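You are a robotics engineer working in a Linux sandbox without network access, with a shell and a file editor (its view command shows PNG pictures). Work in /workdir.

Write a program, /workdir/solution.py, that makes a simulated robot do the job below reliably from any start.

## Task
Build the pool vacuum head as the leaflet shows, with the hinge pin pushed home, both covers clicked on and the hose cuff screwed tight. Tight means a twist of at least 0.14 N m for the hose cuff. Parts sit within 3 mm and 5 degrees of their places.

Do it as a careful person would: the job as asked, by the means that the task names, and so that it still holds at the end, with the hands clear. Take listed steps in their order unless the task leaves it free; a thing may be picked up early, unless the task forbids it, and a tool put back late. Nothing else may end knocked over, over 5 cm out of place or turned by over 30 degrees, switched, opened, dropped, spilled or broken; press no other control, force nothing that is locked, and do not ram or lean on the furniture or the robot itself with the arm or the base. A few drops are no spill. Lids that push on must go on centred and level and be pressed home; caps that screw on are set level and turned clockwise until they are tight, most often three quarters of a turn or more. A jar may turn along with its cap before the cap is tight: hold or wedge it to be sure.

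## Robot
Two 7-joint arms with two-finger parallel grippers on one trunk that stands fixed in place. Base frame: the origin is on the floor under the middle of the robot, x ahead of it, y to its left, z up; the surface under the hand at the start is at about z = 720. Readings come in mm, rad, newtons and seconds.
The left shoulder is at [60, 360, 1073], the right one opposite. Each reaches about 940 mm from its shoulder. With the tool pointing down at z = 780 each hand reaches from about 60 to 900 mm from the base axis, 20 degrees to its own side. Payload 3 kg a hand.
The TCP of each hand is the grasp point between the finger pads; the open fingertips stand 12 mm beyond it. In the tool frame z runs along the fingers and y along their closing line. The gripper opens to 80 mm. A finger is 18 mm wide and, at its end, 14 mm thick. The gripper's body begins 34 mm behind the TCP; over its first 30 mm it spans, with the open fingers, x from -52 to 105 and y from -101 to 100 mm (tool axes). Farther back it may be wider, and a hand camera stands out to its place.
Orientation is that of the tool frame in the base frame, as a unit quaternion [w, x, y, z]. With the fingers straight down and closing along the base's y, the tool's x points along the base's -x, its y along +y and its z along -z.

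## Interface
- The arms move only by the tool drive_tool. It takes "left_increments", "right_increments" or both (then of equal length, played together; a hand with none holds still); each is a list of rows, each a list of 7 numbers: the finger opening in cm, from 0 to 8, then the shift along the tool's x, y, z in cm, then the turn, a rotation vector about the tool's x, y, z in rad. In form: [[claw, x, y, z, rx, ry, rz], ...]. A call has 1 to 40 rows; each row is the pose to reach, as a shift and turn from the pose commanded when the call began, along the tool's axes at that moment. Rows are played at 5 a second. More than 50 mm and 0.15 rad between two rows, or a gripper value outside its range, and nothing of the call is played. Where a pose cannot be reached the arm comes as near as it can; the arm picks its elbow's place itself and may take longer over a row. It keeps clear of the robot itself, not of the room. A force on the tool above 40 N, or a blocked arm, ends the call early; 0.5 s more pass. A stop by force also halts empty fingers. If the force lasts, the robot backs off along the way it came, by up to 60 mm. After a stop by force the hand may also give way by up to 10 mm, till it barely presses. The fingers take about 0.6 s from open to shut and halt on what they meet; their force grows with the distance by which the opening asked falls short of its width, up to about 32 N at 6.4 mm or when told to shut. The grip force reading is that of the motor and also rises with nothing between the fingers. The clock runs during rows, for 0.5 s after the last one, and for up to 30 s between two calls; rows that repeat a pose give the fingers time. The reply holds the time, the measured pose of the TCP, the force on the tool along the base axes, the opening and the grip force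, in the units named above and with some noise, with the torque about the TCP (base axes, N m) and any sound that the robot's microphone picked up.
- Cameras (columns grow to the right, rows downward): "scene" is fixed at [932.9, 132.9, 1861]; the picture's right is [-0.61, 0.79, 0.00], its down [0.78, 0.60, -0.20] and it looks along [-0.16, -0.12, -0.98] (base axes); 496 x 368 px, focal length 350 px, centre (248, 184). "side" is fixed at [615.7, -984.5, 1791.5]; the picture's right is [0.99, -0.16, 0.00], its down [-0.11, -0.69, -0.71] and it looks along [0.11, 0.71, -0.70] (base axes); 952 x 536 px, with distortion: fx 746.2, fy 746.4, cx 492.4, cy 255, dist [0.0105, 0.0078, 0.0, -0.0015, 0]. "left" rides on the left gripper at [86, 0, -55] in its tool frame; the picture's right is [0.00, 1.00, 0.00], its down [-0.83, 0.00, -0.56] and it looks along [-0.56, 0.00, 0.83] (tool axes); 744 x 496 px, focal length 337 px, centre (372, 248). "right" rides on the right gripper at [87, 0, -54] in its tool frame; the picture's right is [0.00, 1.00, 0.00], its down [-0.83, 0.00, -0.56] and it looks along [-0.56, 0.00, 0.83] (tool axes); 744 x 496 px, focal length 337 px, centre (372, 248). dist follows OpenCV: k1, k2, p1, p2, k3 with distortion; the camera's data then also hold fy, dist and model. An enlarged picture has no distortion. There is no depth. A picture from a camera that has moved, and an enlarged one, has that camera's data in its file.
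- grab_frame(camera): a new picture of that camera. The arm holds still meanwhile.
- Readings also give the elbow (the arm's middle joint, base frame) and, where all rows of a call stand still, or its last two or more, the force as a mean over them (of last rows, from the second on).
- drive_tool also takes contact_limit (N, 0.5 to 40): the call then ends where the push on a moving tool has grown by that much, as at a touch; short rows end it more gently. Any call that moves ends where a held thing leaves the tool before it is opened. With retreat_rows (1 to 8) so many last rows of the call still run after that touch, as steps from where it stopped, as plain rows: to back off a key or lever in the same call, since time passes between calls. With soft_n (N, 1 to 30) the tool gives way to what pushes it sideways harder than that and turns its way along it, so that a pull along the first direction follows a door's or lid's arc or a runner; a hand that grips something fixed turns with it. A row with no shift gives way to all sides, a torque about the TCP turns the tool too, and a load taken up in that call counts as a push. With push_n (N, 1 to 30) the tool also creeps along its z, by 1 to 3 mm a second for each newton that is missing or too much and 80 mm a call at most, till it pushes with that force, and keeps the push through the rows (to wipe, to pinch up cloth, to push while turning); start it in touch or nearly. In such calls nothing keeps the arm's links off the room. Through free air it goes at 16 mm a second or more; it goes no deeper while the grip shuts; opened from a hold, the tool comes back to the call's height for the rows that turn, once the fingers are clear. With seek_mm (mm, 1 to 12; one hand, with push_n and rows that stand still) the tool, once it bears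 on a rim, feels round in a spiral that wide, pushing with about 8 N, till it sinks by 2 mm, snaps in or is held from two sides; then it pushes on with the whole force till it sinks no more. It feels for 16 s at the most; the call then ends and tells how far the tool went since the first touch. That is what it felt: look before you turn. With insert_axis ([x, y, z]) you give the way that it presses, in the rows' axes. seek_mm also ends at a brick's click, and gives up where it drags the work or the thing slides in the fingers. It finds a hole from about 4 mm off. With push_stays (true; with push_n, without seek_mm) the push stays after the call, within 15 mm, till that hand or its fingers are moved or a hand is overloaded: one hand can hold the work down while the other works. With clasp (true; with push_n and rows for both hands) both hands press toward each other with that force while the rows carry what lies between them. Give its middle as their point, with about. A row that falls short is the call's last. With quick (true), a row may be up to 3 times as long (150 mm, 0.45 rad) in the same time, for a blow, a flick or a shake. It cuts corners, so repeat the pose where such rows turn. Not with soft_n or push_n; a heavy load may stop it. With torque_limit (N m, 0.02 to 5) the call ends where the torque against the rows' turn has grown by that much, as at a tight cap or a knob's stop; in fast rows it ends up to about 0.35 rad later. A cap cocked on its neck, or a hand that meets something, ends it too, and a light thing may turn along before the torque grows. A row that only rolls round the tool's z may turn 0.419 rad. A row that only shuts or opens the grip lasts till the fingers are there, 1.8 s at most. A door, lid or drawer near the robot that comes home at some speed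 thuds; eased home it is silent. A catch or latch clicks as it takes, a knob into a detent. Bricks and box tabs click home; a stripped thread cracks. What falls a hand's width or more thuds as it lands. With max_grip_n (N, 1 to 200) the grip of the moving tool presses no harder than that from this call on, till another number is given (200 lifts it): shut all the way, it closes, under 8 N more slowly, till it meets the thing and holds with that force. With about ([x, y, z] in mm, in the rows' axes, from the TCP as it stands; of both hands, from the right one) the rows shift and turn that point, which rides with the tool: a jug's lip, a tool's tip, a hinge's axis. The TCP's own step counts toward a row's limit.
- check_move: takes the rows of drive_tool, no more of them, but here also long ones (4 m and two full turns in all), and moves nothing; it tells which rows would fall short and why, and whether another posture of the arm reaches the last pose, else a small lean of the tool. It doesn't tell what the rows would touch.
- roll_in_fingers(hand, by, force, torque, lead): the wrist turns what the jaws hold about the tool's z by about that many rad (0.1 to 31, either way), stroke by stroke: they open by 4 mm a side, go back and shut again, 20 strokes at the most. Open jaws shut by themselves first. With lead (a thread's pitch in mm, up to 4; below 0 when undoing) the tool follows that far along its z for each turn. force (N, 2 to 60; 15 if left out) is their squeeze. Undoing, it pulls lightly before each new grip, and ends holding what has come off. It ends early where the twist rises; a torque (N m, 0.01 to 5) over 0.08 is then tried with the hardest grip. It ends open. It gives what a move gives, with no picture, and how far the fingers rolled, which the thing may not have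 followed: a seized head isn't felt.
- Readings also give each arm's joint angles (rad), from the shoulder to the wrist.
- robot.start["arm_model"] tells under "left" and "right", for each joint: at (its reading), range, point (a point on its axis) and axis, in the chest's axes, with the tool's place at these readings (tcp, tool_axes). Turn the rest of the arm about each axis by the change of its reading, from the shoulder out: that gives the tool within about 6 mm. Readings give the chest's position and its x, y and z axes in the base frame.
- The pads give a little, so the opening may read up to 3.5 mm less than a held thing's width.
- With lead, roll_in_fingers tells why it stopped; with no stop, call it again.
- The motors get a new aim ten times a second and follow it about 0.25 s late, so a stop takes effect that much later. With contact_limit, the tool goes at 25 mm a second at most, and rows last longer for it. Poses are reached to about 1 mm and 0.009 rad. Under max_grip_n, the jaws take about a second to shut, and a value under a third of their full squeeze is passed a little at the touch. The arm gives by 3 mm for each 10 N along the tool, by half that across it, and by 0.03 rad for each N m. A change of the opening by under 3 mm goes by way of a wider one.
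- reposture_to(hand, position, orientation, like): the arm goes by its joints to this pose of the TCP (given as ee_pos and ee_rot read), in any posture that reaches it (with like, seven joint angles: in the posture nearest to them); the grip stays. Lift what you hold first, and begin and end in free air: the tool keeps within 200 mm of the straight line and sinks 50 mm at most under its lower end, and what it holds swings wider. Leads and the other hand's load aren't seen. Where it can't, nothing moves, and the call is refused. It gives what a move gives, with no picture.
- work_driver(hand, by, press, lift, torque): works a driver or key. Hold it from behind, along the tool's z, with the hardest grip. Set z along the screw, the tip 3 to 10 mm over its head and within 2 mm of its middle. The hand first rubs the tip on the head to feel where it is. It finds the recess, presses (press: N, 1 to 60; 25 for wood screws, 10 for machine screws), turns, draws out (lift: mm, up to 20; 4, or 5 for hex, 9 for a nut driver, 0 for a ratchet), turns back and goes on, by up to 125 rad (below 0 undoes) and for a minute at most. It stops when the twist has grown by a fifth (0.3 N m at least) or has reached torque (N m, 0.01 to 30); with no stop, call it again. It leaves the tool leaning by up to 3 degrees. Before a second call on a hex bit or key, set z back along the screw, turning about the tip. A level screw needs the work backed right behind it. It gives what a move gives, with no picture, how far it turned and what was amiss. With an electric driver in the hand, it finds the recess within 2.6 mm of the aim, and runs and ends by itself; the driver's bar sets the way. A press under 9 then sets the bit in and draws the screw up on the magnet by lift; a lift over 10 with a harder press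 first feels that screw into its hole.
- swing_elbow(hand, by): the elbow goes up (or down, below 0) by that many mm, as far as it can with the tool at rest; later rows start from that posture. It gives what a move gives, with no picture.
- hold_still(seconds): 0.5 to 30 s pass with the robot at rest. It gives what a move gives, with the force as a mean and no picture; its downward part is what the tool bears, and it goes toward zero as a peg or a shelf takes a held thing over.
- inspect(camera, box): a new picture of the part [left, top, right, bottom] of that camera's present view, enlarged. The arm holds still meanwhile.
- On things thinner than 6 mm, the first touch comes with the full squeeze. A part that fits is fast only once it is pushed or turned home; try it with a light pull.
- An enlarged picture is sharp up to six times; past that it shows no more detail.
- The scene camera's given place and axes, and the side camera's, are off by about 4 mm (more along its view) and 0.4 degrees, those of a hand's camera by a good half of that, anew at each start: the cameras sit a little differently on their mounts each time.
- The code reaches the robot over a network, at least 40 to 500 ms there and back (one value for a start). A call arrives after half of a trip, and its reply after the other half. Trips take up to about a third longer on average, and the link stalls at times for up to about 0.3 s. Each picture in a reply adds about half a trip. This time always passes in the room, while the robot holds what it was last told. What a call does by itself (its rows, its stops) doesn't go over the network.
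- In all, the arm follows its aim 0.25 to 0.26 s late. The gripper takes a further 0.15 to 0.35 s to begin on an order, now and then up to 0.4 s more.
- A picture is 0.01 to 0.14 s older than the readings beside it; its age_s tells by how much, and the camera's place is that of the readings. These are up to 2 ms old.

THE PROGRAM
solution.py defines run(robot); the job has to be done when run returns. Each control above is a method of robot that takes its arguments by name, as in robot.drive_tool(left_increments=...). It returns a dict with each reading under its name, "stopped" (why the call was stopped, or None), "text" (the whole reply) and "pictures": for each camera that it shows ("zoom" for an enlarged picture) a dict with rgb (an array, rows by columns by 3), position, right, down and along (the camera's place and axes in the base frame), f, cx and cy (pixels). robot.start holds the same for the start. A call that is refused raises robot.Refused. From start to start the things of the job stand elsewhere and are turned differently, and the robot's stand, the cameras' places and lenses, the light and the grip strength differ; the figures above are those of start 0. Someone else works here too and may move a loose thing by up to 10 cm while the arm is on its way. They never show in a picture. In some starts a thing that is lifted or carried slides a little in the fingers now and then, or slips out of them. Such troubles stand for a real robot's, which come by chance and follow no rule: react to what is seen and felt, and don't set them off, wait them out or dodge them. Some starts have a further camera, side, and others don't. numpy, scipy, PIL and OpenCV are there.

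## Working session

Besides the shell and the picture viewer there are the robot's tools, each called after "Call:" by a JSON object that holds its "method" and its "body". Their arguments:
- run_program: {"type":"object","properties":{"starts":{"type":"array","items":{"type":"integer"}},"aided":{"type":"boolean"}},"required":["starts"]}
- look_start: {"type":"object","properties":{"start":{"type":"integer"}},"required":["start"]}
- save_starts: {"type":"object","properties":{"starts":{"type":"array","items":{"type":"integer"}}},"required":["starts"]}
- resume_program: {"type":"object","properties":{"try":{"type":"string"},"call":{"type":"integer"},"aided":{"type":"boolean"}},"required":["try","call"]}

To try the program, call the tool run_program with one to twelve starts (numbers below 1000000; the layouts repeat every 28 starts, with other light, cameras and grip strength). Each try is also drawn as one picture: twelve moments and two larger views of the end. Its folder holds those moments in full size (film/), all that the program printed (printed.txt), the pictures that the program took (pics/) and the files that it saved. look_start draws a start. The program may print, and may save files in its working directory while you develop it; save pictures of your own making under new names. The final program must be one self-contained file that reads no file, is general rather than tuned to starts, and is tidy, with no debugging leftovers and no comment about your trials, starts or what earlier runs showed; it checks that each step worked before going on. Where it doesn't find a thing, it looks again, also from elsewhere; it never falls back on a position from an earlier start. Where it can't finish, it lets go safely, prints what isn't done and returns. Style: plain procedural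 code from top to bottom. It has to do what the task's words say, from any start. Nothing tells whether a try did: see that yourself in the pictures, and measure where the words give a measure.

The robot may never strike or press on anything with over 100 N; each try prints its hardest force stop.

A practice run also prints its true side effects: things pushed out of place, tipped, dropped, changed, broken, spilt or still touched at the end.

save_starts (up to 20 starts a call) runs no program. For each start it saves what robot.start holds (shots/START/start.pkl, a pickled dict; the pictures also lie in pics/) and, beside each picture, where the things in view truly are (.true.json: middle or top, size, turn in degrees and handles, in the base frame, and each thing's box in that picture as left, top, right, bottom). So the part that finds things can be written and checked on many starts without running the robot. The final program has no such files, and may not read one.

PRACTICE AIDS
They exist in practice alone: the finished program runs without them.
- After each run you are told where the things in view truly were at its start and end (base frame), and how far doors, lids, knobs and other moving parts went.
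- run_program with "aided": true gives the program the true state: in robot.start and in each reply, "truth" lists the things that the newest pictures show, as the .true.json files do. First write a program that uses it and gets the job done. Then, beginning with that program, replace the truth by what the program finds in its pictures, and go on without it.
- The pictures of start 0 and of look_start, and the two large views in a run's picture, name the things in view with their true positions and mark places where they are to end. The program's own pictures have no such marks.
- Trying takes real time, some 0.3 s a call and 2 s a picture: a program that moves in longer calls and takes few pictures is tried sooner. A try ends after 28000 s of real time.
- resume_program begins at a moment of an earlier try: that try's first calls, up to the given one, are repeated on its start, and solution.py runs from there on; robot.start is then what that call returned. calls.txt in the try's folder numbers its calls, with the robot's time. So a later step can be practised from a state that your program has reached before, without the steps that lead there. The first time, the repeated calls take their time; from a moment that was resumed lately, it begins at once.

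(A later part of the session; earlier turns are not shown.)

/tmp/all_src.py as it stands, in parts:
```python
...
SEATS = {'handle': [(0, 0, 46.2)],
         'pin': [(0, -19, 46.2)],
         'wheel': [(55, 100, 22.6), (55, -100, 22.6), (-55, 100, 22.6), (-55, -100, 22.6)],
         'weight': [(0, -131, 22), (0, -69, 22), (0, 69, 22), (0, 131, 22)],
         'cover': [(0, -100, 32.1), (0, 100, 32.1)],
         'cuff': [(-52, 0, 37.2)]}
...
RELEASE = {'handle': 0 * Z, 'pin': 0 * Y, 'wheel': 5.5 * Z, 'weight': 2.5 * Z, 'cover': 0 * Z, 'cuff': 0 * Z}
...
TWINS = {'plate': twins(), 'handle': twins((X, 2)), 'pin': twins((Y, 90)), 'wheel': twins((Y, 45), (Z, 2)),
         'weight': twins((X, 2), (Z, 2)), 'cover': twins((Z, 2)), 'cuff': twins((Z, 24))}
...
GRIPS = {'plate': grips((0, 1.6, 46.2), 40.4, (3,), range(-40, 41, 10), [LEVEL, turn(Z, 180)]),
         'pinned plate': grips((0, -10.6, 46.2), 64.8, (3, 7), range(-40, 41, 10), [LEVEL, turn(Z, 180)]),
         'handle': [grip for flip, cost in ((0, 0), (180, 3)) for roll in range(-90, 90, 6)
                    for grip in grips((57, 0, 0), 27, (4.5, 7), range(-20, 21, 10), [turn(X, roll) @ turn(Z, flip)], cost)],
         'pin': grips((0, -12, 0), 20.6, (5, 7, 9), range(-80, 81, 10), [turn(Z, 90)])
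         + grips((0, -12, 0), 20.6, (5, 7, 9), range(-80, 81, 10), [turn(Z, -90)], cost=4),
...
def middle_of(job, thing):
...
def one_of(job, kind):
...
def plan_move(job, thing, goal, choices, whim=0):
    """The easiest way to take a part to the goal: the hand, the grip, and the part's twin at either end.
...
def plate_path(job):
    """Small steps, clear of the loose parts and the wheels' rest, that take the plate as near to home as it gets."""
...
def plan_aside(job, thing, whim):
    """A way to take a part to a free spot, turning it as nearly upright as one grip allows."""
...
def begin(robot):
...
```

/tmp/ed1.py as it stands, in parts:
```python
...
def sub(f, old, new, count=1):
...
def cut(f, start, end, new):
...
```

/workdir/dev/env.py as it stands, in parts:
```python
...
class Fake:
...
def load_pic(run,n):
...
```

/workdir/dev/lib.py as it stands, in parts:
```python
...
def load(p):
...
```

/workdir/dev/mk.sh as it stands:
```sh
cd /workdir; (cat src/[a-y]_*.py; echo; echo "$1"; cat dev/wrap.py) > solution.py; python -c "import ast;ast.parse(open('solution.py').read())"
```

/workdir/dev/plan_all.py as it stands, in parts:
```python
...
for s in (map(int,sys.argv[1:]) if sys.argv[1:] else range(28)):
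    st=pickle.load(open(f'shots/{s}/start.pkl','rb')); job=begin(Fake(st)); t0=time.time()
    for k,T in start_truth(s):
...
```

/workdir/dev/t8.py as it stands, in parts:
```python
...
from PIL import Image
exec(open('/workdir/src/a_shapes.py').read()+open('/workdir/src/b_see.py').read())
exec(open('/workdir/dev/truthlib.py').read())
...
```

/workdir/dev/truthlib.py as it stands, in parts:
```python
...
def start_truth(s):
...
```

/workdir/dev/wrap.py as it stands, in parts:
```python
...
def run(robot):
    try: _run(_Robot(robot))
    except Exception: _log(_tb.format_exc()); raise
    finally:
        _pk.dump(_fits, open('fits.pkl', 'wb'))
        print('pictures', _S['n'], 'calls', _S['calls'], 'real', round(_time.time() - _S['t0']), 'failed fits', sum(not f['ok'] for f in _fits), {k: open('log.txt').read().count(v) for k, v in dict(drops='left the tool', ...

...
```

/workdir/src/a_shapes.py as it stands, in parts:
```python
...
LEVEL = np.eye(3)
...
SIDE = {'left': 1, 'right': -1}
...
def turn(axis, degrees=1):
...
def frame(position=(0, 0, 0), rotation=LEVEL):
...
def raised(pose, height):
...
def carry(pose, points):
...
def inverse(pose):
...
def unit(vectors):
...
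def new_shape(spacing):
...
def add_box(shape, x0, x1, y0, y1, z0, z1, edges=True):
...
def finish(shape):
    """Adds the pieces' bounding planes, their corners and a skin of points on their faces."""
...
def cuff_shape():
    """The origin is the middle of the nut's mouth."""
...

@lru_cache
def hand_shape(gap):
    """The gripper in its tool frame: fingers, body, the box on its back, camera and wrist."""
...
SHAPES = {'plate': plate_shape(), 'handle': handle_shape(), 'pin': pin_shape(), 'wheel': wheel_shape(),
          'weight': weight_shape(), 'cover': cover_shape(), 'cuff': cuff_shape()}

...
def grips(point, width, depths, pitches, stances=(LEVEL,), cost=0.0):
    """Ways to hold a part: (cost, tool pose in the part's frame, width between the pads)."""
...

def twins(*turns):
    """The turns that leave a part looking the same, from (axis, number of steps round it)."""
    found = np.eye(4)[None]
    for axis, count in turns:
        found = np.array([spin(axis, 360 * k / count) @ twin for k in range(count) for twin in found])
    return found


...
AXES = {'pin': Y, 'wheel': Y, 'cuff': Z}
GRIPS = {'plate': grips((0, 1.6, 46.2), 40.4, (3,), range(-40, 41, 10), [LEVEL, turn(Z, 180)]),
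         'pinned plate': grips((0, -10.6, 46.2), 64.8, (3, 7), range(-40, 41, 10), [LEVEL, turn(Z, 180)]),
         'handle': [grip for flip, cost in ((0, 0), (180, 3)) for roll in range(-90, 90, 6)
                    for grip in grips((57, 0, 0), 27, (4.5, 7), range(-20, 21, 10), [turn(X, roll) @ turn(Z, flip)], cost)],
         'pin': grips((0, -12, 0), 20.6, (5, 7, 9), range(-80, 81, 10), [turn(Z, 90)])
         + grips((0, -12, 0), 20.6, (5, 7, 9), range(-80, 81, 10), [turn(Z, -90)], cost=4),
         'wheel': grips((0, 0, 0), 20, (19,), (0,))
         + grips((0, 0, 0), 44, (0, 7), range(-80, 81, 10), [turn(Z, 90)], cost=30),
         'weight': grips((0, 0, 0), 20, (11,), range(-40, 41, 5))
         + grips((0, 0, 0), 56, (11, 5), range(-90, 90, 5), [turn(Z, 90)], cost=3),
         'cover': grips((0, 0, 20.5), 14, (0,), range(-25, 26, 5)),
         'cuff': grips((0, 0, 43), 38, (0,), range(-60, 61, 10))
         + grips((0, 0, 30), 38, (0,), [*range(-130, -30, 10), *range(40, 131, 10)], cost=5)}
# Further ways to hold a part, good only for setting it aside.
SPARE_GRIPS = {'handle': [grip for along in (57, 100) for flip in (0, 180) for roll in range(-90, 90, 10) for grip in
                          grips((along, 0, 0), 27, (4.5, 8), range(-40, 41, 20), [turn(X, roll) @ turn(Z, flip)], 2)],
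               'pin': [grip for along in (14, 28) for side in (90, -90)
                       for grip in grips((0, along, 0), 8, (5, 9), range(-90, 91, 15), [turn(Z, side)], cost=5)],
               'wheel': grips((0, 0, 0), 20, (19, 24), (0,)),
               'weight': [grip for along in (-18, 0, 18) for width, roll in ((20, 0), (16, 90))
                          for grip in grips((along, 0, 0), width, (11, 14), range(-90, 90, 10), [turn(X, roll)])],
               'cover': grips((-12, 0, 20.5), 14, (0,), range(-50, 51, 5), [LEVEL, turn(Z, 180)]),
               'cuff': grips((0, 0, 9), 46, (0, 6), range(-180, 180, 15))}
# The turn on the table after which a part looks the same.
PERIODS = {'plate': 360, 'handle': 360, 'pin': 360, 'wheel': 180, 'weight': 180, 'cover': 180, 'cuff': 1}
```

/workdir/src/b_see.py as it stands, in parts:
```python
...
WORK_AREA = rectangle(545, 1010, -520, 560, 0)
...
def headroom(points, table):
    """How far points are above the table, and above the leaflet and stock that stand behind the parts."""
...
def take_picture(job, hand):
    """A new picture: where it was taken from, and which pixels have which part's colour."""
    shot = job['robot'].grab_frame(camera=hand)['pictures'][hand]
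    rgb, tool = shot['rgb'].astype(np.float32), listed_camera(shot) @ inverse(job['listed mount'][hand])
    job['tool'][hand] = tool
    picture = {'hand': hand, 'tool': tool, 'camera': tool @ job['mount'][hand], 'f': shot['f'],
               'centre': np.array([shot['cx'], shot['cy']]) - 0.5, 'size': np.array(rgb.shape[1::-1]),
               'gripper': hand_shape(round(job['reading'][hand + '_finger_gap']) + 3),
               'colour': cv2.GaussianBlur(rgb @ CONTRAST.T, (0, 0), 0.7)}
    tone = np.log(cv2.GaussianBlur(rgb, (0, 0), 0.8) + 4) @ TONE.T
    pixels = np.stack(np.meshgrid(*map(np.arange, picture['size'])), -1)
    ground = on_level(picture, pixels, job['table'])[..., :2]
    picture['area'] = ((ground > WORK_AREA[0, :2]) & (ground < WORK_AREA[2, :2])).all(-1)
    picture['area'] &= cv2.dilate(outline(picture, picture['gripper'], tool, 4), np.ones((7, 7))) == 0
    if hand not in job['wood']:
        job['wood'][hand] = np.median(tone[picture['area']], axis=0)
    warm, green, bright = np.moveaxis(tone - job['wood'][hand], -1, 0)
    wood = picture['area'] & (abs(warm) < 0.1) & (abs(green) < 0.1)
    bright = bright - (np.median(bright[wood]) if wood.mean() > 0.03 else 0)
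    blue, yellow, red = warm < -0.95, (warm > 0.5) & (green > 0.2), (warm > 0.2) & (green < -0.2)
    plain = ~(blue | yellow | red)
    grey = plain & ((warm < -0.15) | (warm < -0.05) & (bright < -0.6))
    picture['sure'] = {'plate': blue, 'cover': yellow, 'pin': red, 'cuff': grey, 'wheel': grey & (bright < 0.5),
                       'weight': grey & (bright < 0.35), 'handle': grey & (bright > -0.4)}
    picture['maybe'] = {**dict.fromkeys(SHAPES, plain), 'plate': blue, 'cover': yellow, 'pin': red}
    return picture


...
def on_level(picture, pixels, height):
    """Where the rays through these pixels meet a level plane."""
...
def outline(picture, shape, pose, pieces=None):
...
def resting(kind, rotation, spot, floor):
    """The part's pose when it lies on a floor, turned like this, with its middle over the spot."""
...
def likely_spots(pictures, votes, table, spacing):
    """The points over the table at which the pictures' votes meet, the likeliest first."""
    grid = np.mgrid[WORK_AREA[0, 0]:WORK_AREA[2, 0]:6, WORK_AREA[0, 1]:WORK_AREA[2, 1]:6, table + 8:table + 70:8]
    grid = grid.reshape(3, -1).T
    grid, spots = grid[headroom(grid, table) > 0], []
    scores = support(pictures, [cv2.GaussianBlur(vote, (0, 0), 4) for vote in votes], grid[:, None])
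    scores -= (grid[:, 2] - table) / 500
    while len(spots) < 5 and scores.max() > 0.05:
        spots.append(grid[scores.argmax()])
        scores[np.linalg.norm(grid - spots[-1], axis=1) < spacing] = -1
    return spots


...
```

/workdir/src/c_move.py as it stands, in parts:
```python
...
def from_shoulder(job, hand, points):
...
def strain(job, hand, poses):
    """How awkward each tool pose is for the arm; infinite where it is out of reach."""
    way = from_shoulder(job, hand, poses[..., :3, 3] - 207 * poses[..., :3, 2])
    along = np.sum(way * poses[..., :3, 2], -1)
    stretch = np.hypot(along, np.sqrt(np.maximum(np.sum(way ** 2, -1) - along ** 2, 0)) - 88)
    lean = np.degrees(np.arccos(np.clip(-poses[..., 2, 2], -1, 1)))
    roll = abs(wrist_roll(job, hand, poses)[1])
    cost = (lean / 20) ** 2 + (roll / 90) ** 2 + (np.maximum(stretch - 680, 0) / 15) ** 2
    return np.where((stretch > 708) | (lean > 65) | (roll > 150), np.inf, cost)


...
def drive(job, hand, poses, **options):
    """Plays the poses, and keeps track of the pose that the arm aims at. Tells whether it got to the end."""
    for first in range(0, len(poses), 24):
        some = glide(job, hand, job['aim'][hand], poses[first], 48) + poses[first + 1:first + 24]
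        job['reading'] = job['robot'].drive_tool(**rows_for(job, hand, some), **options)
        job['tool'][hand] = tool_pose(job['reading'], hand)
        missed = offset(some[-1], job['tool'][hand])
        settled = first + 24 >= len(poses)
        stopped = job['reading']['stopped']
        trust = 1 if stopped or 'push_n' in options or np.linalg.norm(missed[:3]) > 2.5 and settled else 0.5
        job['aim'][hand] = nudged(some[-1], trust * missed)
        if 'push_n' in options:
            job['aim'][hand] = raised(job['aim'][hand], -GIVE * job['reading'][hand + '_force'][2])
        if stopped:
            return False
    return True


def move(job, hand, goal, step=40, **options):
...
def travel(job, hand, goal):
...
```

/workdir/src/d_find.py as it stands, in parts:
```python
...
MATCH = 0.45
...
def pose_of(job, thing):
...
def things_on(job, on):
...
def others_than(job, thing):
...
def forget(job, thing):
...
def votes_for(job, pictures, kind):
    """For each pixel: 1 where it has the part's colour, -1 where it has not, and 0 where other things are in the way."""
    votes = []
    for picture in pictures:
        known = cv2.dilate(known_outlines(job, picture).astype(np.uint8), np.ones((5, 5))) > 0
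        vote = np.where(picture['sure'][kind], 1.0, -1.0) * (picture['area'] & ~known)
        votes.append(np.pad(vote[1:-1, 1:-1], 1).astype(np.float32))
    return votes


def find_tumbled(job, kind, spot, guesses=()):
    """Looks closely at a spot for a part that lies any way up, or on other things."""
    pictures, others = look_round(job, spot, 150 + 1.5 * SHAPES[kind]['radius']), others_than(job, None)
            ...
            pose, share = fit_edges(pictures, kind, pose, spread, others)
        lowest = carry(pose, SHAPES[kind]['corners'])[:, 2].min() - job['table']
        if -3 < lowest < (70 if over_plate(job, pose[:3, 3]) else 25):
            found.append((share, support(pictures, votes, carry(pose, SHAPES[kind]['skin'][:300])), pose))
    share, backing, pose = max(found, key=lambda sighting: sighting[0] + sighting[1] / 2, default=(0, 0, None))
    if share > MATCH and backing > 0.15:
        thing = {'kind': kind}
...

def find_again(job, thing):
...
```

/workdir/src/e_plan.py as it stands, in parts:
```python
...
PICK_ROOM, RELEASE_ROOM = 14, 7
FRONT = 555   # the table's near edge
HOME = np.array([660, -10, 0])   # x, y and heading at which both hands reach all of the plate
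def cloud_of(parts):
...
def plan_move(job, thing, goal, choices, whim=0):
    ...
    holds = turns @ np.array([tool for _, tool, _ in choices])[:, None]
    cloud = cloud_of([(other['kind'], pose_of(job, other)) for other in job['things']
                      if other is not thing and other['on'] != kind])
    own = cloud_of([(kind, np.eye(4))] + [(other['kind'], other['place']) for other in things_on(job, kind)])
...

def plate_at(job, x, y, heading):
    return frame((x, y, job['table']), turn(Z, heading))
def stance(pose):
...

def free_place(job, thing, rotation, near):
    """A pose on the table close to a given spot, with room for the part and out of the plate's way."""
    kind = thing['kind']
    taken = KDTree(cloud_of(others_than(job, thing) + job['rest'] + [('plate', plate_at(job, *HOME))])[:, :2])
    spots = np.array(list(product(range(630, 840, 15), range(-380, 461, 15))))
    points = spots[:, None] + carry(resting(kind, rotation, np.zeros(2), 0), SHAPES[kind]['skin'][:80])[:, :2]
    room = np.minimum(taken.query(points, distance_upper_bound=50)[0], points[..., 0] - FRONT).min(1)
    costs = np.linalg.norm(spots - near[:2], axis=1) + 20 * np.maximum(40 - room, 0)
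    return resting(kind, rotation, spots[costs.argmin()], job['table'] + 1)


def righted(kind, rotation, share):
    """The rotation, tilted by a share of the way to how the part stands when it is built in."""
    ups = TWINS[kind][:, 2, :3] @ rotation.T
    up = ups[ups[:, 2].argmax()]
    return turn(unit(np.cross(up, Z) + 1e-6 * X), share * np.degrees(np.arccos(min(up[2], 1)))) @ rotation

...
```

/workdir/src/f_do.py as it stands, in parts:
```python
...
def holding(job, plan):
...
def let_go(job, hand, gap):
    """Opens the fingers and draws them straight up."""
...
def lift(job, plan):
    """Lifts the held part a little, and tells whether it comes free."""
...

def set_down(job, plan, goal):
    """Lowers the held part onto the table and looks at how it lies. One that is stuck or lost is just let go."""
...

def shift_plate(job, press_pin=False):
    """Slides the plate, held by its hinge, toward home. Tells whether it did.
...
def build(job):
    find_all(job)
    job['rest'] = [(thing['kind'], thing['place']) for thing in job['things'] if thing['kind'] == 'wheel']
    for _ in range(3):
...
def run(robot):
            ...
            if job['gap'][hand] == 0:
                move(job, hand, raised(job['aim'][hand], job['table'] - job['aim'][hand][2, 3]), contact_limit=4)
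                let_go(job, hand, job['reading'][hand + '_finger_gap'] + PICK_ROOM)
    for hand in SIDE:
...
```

```bash
cd /workdir && cat > /tmp/e2.py <<'E'
exec(open('/tmp/ed1.py').read())
sub('a_shapes.py', '''@lru_cache
def hand_shape''', '''def rest_shape():
    """The length of the wooden rest that lies under one wheel."""
    shape = new_shape(1.5)
    add_box(shape, -26, 26, -30, 30, 0, 10)
    return finish(shape)


@lru_cache
def hand_shape''')
sub('a_shapes.py', "'cuff': cuff_shape()}", "'cuff': cuff_shape(), 'rest': rest_shape()}")
cut('a_shapes.py', "GRIPS = {'plate'", "# The turn on the table", '''GRIPS = {
    'plate': grips((0, 1.6, 46.2), 40.4, (3,), range(-40, 41, 10), [LEVEL, turn(Z, 180)]),
    'pinned plate': grips((0, -10.6, 46.2), 64.8, (3, 7), range(-40, 41, 10), [LEVEL, turn(Z, 180)]),
    'handle': grips((57, 0, 0), 27, (4.5, 7), range(-20, 21, 10), rolled(6, 0))
    + grips((57, 0, 0), 27, (4.5, 7), range(-20, 21, 10), rolled(6, 180), cost=3),
    'pin': grips((0, -12, 0), 20.6, (5, 7, 9), (-10, 0, 10), [turn(Z, 90)])
    + grips((0, -12, 0), 20.6, (5, 7, 9), (-10, 0, 10), [turn(Z, -90)], cost=4),
    'wheel': grips((0, 0, 0), 20, (19,), (0,)),
    'weight': grips((0, 0, 0), 20, (11,), range(-25, 26, 5))
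    + grips((0, 0, 0), 56, (11, 5), range(-25, 26, 5), [turn(Z, 90)], cost=3),
    'cover': grips((0, 0, 20.5), 14, (0,), range(-25, 26, 5)),
    'cuff': grips((0, 0, 43), 38, (0,), range(-20, 21, 10))}
# Further ways to hold a part, good only for setting it aside.
SPARE_GRIPS = {
    'handle': [grip for along in (57, 100) for grip in
               grips((along, 0, 0), 27, (4.5, 8), range(-40, 41, 20), rolled(10, 0) + rolled(10, 180), cost=2)],
    'pin': [grip for along, width, cost in ((-12, 20.6, 2), (14, 8, 5), (28, 8, 5)) for grip in
            grips((0, along, 0), width, (5, 9), range(-90, 91, 15), [turn(Z, 90), turn(Z, -90)], cost)]
    + [grip for aside in (-5, 0, 5) for grip in grips((aside, 5.5, 0), 59, (5,), (0,), [LEVEL, turn(Z, 180)], 8)],
    'wheel': grips((0, 0, 0), 20, (24,), (0,)) + grips((0, 0, 0), 44, (0, 7), range(-80, 81, 10), [turn(Z, 90)], 3),
    'weight': [grip for along in (-18, 0, 18) for width, roll in ((20, 0), (16, 90)) for grip in
               grips((along, 0, 0), width, (11, 14), range(-90, 90, 10), [turn(X, roll)])]
    + grips((0, 0, 0), 56, (11, 5), range(-90, 90, 5), [turn(Z, 90)], cost=3),
    'cover': grips((-12, 0, 20.5), 14, (0,), range(-50, 51, 5), [LEVEL, turn(Z, 180)]),
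    'cuff': [grip for height, width in ((43, 38), (30, 38), (9, 46)) for grip in
             grips((0, 0, height), width, (0, 6), range(-180, 180, 15), cost=2)]}
''')
sub('a_shapes.py', '''def twins(*turns):''', '''def rolled(step, flip):
    return [turn(X, roll) @ turn(Z, flip) for roll in range(-90, 90, step)]


def twins(*turns):''')
# reach
sub('c_move.py', '''    way = from_shoulder(job, hand, poses[..., :3, 3] - 207 * poses[..., :3, 2])
''', '''    way = from_shoulder(job, hand, poses[..., :3, 3] - 207 * poses[..., :3, 2])
    outward = np.sum(unit(way[..., :2]) * poses[..., :2, 2], -1)
''')
sub('c_move.py', "(lean > 65) | (roll > 150)", "(lean > 55) | (outward > 0.68) | (roll > 150)")
sub('c_move.py', "        stopped = job['reading']['stopped']\n", "        stopped = job['reading']['stopped'] or 'out of reach' in job['reading']['text']\n")
# rest
sub('f_do.py', "job['rest'] = [(thing['kind'], thing['place']) for thing in job['things'] if thing['kind'] == 'wheel']",
    "job['rest'] = [('rest', plate_at(job, *stance(pose))) for kind, pose in others_than(job, None) if kind == 'wheel']")
sub('e_plan.py', '''    cloud = cloud_of([(other['kind'], pose_of(job, other)) for other in job['things']
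                      if other is not thing and other['on'] != kind])''', '''    cloud = cloud_of(job['rest'] + [(other['kind'], pose_of(job, other)) for other in job['things']
                                    if other is not thing and other['on'] != kind])''')
sub('e_plan.py', "def plate_at(", "def on_table(")
for f in ('e_plan.py', 'f_do.py'): sub(f, "plate_at(", "on_table(", 0)
cut('e_plan.py', "def free_place", "def righted", '''def free_place(job, thing, rotation, near):
    """A pose on the table close to a given spot, with room for the part and out of the plate's way."""
    kind = thing['kind']
    taken = KDTree(cloud_of(others_than(job, thing) + job['rest'] + [('plate', on_table(job, *HOME))])[:, :2])
    spots = np.array(list(product(range(630, 840, 15), range(-380, 461, 15), [0])))
    lying = resting(kind, rotation, np.zeros(2), job['table'] + 1)
    poses = np.array([frame(spot) for spot in spots]) @ lying
    points = spots[:, None, :2] + carry(lying, SHAPES[kind]['skin'][:80])[:, :2]
    room = np.minimum(taken.query(points, distance_upper_bound=50)[0], points[..., 0] - FRONT).min(1)
    costs = np.linalg.norm(spots[:, :2] - near[:2], axis=1) + 20 * np.maximum(40 - room, 0)
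    if thing['on'] in SIDE:
        costs += 10 * np.minimum(strain(job, thing['on'], poses @ inverse(thing['place'])), 100)
    return poses[costs.argmin()]


''')
cut('f_do.py', "def set_down", "def shift_plate", '''def lower(job, hand):
    """Lowers what the hand holds till it rests on something."""
    for thing in things_on(job, hand):
        lowest = carry(pose_of(job, thing), SHAPES[thing['kind']]['corners'])[:, 2].min()
        move(job, hand, raised(job['aim'][hand], job['table'] - 2 - lowest), contact_limit=4)


def set_down(job, plan, goal):
    """Lowers the held part onto the table and looks at how it lies. One that is stuck or lost is just let go."""
    hand, thing = plan['hand'], plan['thing']
    if holding(job, plan) and lift(job, plan):
        travel(job, hand, raised(goal @ inverse(thing['place']), 25))
        if holding(job, plan):
            lower(job, hand)
    held = holding(job, plan)
    let_go(job, hand, plan['width'] + PICK_ROOM)
    if held:
        find_again(job, thing)
    else:
        forget(job, thing)


''')
sub('f_do.py', "                move(job, hand, raised(job['aim'][hand], job['table'] - job['aim'][hand][2, 3]), contact_limit=4)\n", "                lower(job, hand)\n")
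# search
sub('b_see.py', '''    ground = on_level(picture, pixels, job['table'])[..., :2]
    picture['area'] = ((ground > WORK_AREA[0, :2]) & (ground < WORK_AREA[2, :2])).all(-1)
    picture['area'] &= cv2.dilate(outline(picture, picture['gripper'], tool, 4), np.ones((7, 7))) == 0
''', '''    ground = on_level(picture, pixels, job['table'])
    picture['area'] = ((ground > WORK_AREA[0]) & (ground < WORK_AREA[2]))[..., :2].all(-1)
    picture['area'] &= cv2.dilate(outline(picture, picture['gripper'], tool, 4), np.ones((7, 7))) == 0
    picture['open area'] = picture['area'] & (headroom(ground, job['table']) > -10)
''')
sub('d_find.py', "(picture['area'] & ~known)", "(picture['open area'] & ~known)")
sub('d_find.py', '''        lowest = carry(pose, SHAPES[kind]['corners'])[:, 2].min() - job['table']
''', '''        lowest = headroom(carry(pose, SHAPES[kind]['corners']), job['table']).min()
''')
sub('d_find.py', "if share > MATCH and backing > 0.15:", "if share > MATCH + 0.05 and backing > 0.15:")
sub('b_see.py', '''    grid = np.mgrid[WORK_AREA[0, 0]:WORK_AREA[2, 0]:6, WORK_AREA[0, 1]:WORK_AREA[2, 1]:6, table + 8:table + 70:8]
    grid = grid.reshape(3, -1).T
''', '''    near, far = WORK_AREA[0] + 20, WORK_AREA[2] - 20
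    grid = np.mgrid[near[0]:far[0]:6, near[1]:far[1]:6, table + 8:table + 70:8].reshape(3, -1).T
''')
E
python /tmp/e2.py && sed -i "s/plate_at(/on_table(/g; s/job\['rest'\] = .*/job['rest'] = [('rest', on_table(job, *stance(pose))) for kind, pose in others_than(job, None) if kind == 'wheel']/" dev/plan_all.py && cat > dev/v2.py <<'E'
exec(open('/workdir/dev/env.py').read())
run='/workdir/runs/'+sys.argv[1]; kind=sys.argv[2]; pics=[]
for n in map(int,sys.argv[3:]):
    job,pic=load_pic(run,n); pics.append(pic)
print(np.array(likely_spots(pics, votes_for(job, pics, kind), job['table'], SHAPES[kind]['radius'] + 20)))
E
python dev/v2.py 025_start3 cuff 144 145; (python dev/plan_all.py $(seq 0 13) > /tmp/pa.txt &  python dev/plan_all.py $(seq 14 27) > /tmp/pb.txt; wait); cat /tmp/pa.txt /tmp/pb.txt
```

```text
[[ 577.    -26.    728.48]
 [ 619.   -314.    744.48]
 [ 937.    268.    728.48]
 [ 925.    538.    744.48]
 [ 751.     10.    744.48]]
0 P[666, 42, 7]l2 |ha r5 |pi r4 P[661, -8, -1]r1 |wh r7 r6 r7 r7 |we l5 l6 l3 l4 |co l1 l4 |cu r0 10s
1 P[659, 9, 3]l2 |ha r1 |pi r6 P[659, -11, -1]r1 |wh r7 r7 r8 r9 |we l5 l6 l3 l3 |co l1 P[659, -11, -1]False ASIDE:cover l1 |cu r0 8s
2 P[673, 43, 11]l2 |ha r5 |pi r4 P[658, -2, 3]r1 |wh r7 r6 r6 r6 |we l5 l6 l4 l4 |co l1 l1 |cu r0 11s
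3 P[661, 31, 5]l1 |ha r1 |pi r4 P[661, -9, -1]r1 |wh r7 r6 r7 r7 |we l5 l6 l3 l3 |co l1 l6 |cu r0 9s
4 P[663, 11, 6]l1 |ha r3 |pi r5 P[658, -9, 0]r1 |wh r7 r6 r7 r6 |we l5 l6 l3 l3 |co l1 l4 |cu r0 8s
5 P[667, 39, -6]l1 |ha r2 |pi r4 P[662, -11, 0]l1 |wh r7 r6 r7 r6 |we l6 l6 l3 l3 |co l1 l1 |cu r0 8s
6 P[656, 59, 1]l1 |ha r5 |pi r6 P[661, -11, -1]l1 |wh r8 r8 r10 r16 |we l6 l6 l3 l3 |co l1 l1 |cu r0 8s
7 P[664, 20, 6]l2 |ha r2 |pi r8 P[659, -10, 0]r1 |wh r7 r6 r7 r6 |we l5 l6 l4 l3 |co l1 l1 |cu r0 7s
8 P[723, 37, -19]l1 |ha l3 |pi r6 P[658, -13, -1]l1 |wh r7 r6 r7 r6 |we l5 l6 l3 l3 |co l1 l1 |cu r0 9s
9 P[663, 18, -2]l1 |ha r6 |pi r7 P[658, -7, 0]l1 |wh r7 r6 r7 r7 |we l5 l6 l3 l3 |co l2 l2 |cu r0 8s
10 P[752, 67, -10]l2 |ha P[752, 67, -10]False ASIDE:handle P[712, 27, -24]l1 r3 |pi r4 P[712, 27, -24]l1 |wh P[712, 27, -24]False ASIDE:cuff P[657, -8, -4]l1 r7 r6 r7 r7 |we l4 l6 l3 l3 |co l1 l1 |cu r0 24s
11 P[672, 51, -7]l2 |ha l3 |pi r6 P[662, -9, -1]l1 |wh r8 r7 r7 r8 |we l5 l6 l6 l3 |co l1 l2 |cu r0 7s
12 P[654, 50, 2]l1 |ha r2 |pi r4 P[659, 0, 4]r1 |wh r7 r6 r7 r8 |we l5 l6 l3 l3 |co l1 l2 |cu r0 9s
13 P[659, -2, 1]l3 |ha r5 |pi r4 P[659, -7, -1]r1 |wh r8 r7 r9 r11 |we l5 l6 l3 l3 |co l1 l2 |cu r0 7s
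14 P[721, 60, -39]l2 |ha l10 |pi r5 P[656, -10, -3]l1 |wh r7 r6 r7 r7 |we l4 l6 l3 l3 |co l1 l2 |cu r0 13s
15 P[662, 35, -6]l1 |ha r2 |pi r6 P[662, -10, 0]l1 |wh r8 r7 r7 r7 |we l6 l6 l3 l3 |co l1 l1 |cu r0 8s
16 P[666, 30, 7]l1 |ha r2 |pi r4 P[661, -10, 1]r1 |wh r8 r8 r10 P[661, -10, 1]False ASIDE:wheel r6 |we l5 l6 l3 l3 |co l1 l1 |cu r0 8s
17 P[659, 31, 0]l3 |ha r2 |pi r5 P[659, -9, 0]l1 |wh r7 r6 r7 r7 |we l5 l6 l3 l4 |co l1 l2 |cu r0 8s
18 P[665, 14, -4]l1 |ha r2 |pi r7 P[660, -6, 0]l1 |wh r7 r6 r7 r7 |we l5 l6 l3 l3 |co l2 l3 |cu r0 7s
19 P[730, 10, -17]l2 |ha r5 |pi r4 P[665, -40, 3]l1 |wh r7 r6 r7 r8 |we r4 l6 l3 l3 |co l2 l1 |cu r0 10s
20 P[755, 33, 10]l4 |ha l6 |pi r6 P[660, -12, 0]r2 |wh r7 r6 r7 r7 |we l5 l6 l3 l4 |co l1 l3 |cu r0 9s
21 P[666, 33, -3]l2 |ha r2 |pi r5 P[661, -7, 1]l1 |wh r7 r6 r7 r7 |we l5 l6 l6 l3 |co l1 P[661, -7, 1]False ASIDE:cover l1 |cu r0 8s
22 P[662, 20, 6]r2 |ha r4 |pi r6 P[657, -10, 0]r1 |wh r7 r6 r7 r6 |we l5 l6 l3 l3 |co l3 l3 |cu r0 7s
23 P[666, 48, -2]l2 |ha r3 |pi r8 P[661, -7, 0]l1 |wh r7 r6 r7 r7 |we l5 l6 l3 l3 |co l1 l3 |cu r0 8s
24 P[668, 46, -7]l2 |ha r6 |pi r4 P[658, -9, -1]l1 |wh r7 r7 r7 r7 |we l5 l6 l3 l4 |co l1 l2 |cu r0 8s
25 P[655, 20, -4]l1 |ha r2 |pi r6 P[655, -10, -4]l1 |wh r7 r6 r6 r6 |we l4 l6 l3 l3 |co l1 l1 |cu r0 9s
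26 P[714, 20, -35]l1 |ha r6 |pi r6 P[659, -40, 1]l1 |wh r6 r6 r7 r6 |we r5 l6 l3 l3 |co l2 l1 |cu r0 10s
27 P[659, 49, 5]l2 |ha r5 |pi r5 P[659, -11, 1]r1 |wh r7 r6 r6 r7 |we l6 l6 l4 l4 |co l2 l5 |cu r0 8s
```

```bash
cd /workdir && cat > dev/aside.py <<'E'
exec(open('/workdir/dev/env.py').read())
rng=np.random.default_rng(int(sys.argv[1]))
cases={'cuff side':('cuff',turn(X,93)),'cuff upside':('cuff',turn(X,180)),'pin head':('pin',turn(X,90)),'pin rest':('pin',LEVEL),'wheel flat':('wheel',turn(X,90-29)),'wheel flat90':('wheel',turn(X,90)),'weight side':('weight',turn(X,90)),'weight end':('weight',turn(Y,90))}
for name,(kind,R) in cases.items():
  out=[]; t0=time.time()
  for trial in range(5):
    s=rng.integers(28); st=pickle.load(open(f'shots/{s}/start.pkl','rb')); job=begin(Fake(st))
    for k,T in start_truth(s):
        th=job['plate'] if k=='plate' else {'kind':k}
        th.update(on='table',place=T); job['things'].append(th)
    job['rest'] = [('rest', on_table(job, *stance(pose))) for kind_, pose in others_than(job, None) if kind_ == 'wheel']
    job['plate']['place']=plate_path(job)[-1]
    for k in list(SEATS)[:list(SEATS).index(kind)]:
        for t,seat in zip([t for t in job['things'] if t['kind']==k],SEATS[k]): t.update(on='plate',place=frame(seat))
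        job['plate']['place']=plate_path(job)[-1]
    th=one_of(job,kind); o=middle_of(job,th); cl=KDTree(cloud_of(others_than(job,th)+job['rest']))
    for _ in range(500):
        if name=='pin rest':
            r=job['rest'][rng.integers(4)][1]; th['place']=r@resting('pin',turn(Z,rng.choice([0,180])),np.array([rng.choice([-37,37]),0]),0)
            if th['place'][0,3]<r[0,3]: break
            continue
        p=o+rng.normal(size=3)*45; th['place']=resting(kind,turn(Z,rng.uniform(0,360))@R,p,720)
        if 585<p[0]<880 and cl.query(cloud_of([(kind,th['place'])]))[0].min()>2: break
    d=plan_move(job,th,job['plate']['place']@frame(SEATS[kind][0]+RELEASE[kind]),GRIPS[kind])
    p=plan_aside(job,th,0)
    tilt=p and np.degrees(np.arccos(min(1,(TWINS[kind][:,2,:3]@p['goal'][2,:3]).max())))
    out.append(('D%.0f '%d['cost'] if d else '')+('%s%.0f/tilt%.0f'%(p['hand'][0],p['cost'],tilt) if p else 'NONE%s'%middle_of(job,th).round()))
  print(name,' | '.join(out),'%.0fs'%(time.time()-t0),flush=True)
E
(timeout 550 python dev/aside.py 1 > /tmp/pa.txt 2>&1 & timeout 550 python dev/aside.py 2 > /tmp/pb.txt 2>&1; wait); cat /tmp/pa.txt /tmp/pb.txt
```

```text
cuff side r10/tilt35 | r14/tilt0 | r11/tilt19 | r10/tilt19 | r13/tilt0 64s
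cuff upside r10/tilt99 | r10/tilt99 | r11/tilt99 | r11/tilt99 | r11/tilt99 57s
pin head r20/tilt0 | r20/tilt0 | r19/tilt0 | r12/tilt18 | r12/tilt18 31s
pin rest r13/tilt0 | r13/tilt0 | r13/tilt0 | r13/tilt0 | r13/tilt0 105s
wheel flat r21/tilt0 | r12/tilt0 | r12/tilt43 | r12/tilt0 | r29/tilt0 35s
wheel flat90 r8/tilt34 | r11/tilt18 | r13/tilt18 | r16/tilt18 | r10/tilt18 50s
weight side l14/tilt18 | l15/tilt18 | l14/tilt18 | l13/tilt18 | l5/tilt63 31s
weight end l13/tilt0 | l14/tilt0 | l15/tilt0 | l18/tilt0 | l8/tilt18 19s
cuff side r14/tilt0 | r24/tilt0 | r14/tilt0 | r13/tilt0 | r14/tilt0 34s
cuff upside r10/tilt99 | r11/tilt99 | r11/tilt99 | r11/tilt99 | r11/tilt99 44s
pin head r11/tilt18 | r19/tilt0 | r20/tilt0 | r20/tilt0 | r21/tilt0 24s
pin rest r14/tilt0 | r13/tilt0 | r13/tilt0 | r13/tilt0 | r13/tilt0 102s
wheel flat r10/tilt0 | r9/tilt0 | r12/tilt0 | r20/tilt34 | r17/tilt0 33s
wheel flat90 r11/tilt18 | r11/tilt18 | r13/tilt18 | r11/tilt18 | r13/tilt18 37s
weight side l15/tilt18 | l13/tilt18 | l15/tilt18 | l14/tilt18 | l9/tilt34 22s
weight end l15/tilt0 | l14/tilt0 | l26/tilt0 | l15/tilt0 | l14/tilt0 33s
```

```bash
cd /workdir && sed -i "s/pushes='> push_in')/pushes='> push_in', giveup='> give_up', short='out of reach', tumbled='> find_tumbled')/" dev/wrap.py && sh dev/mk.sh ""
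```

```text
(no output)
```

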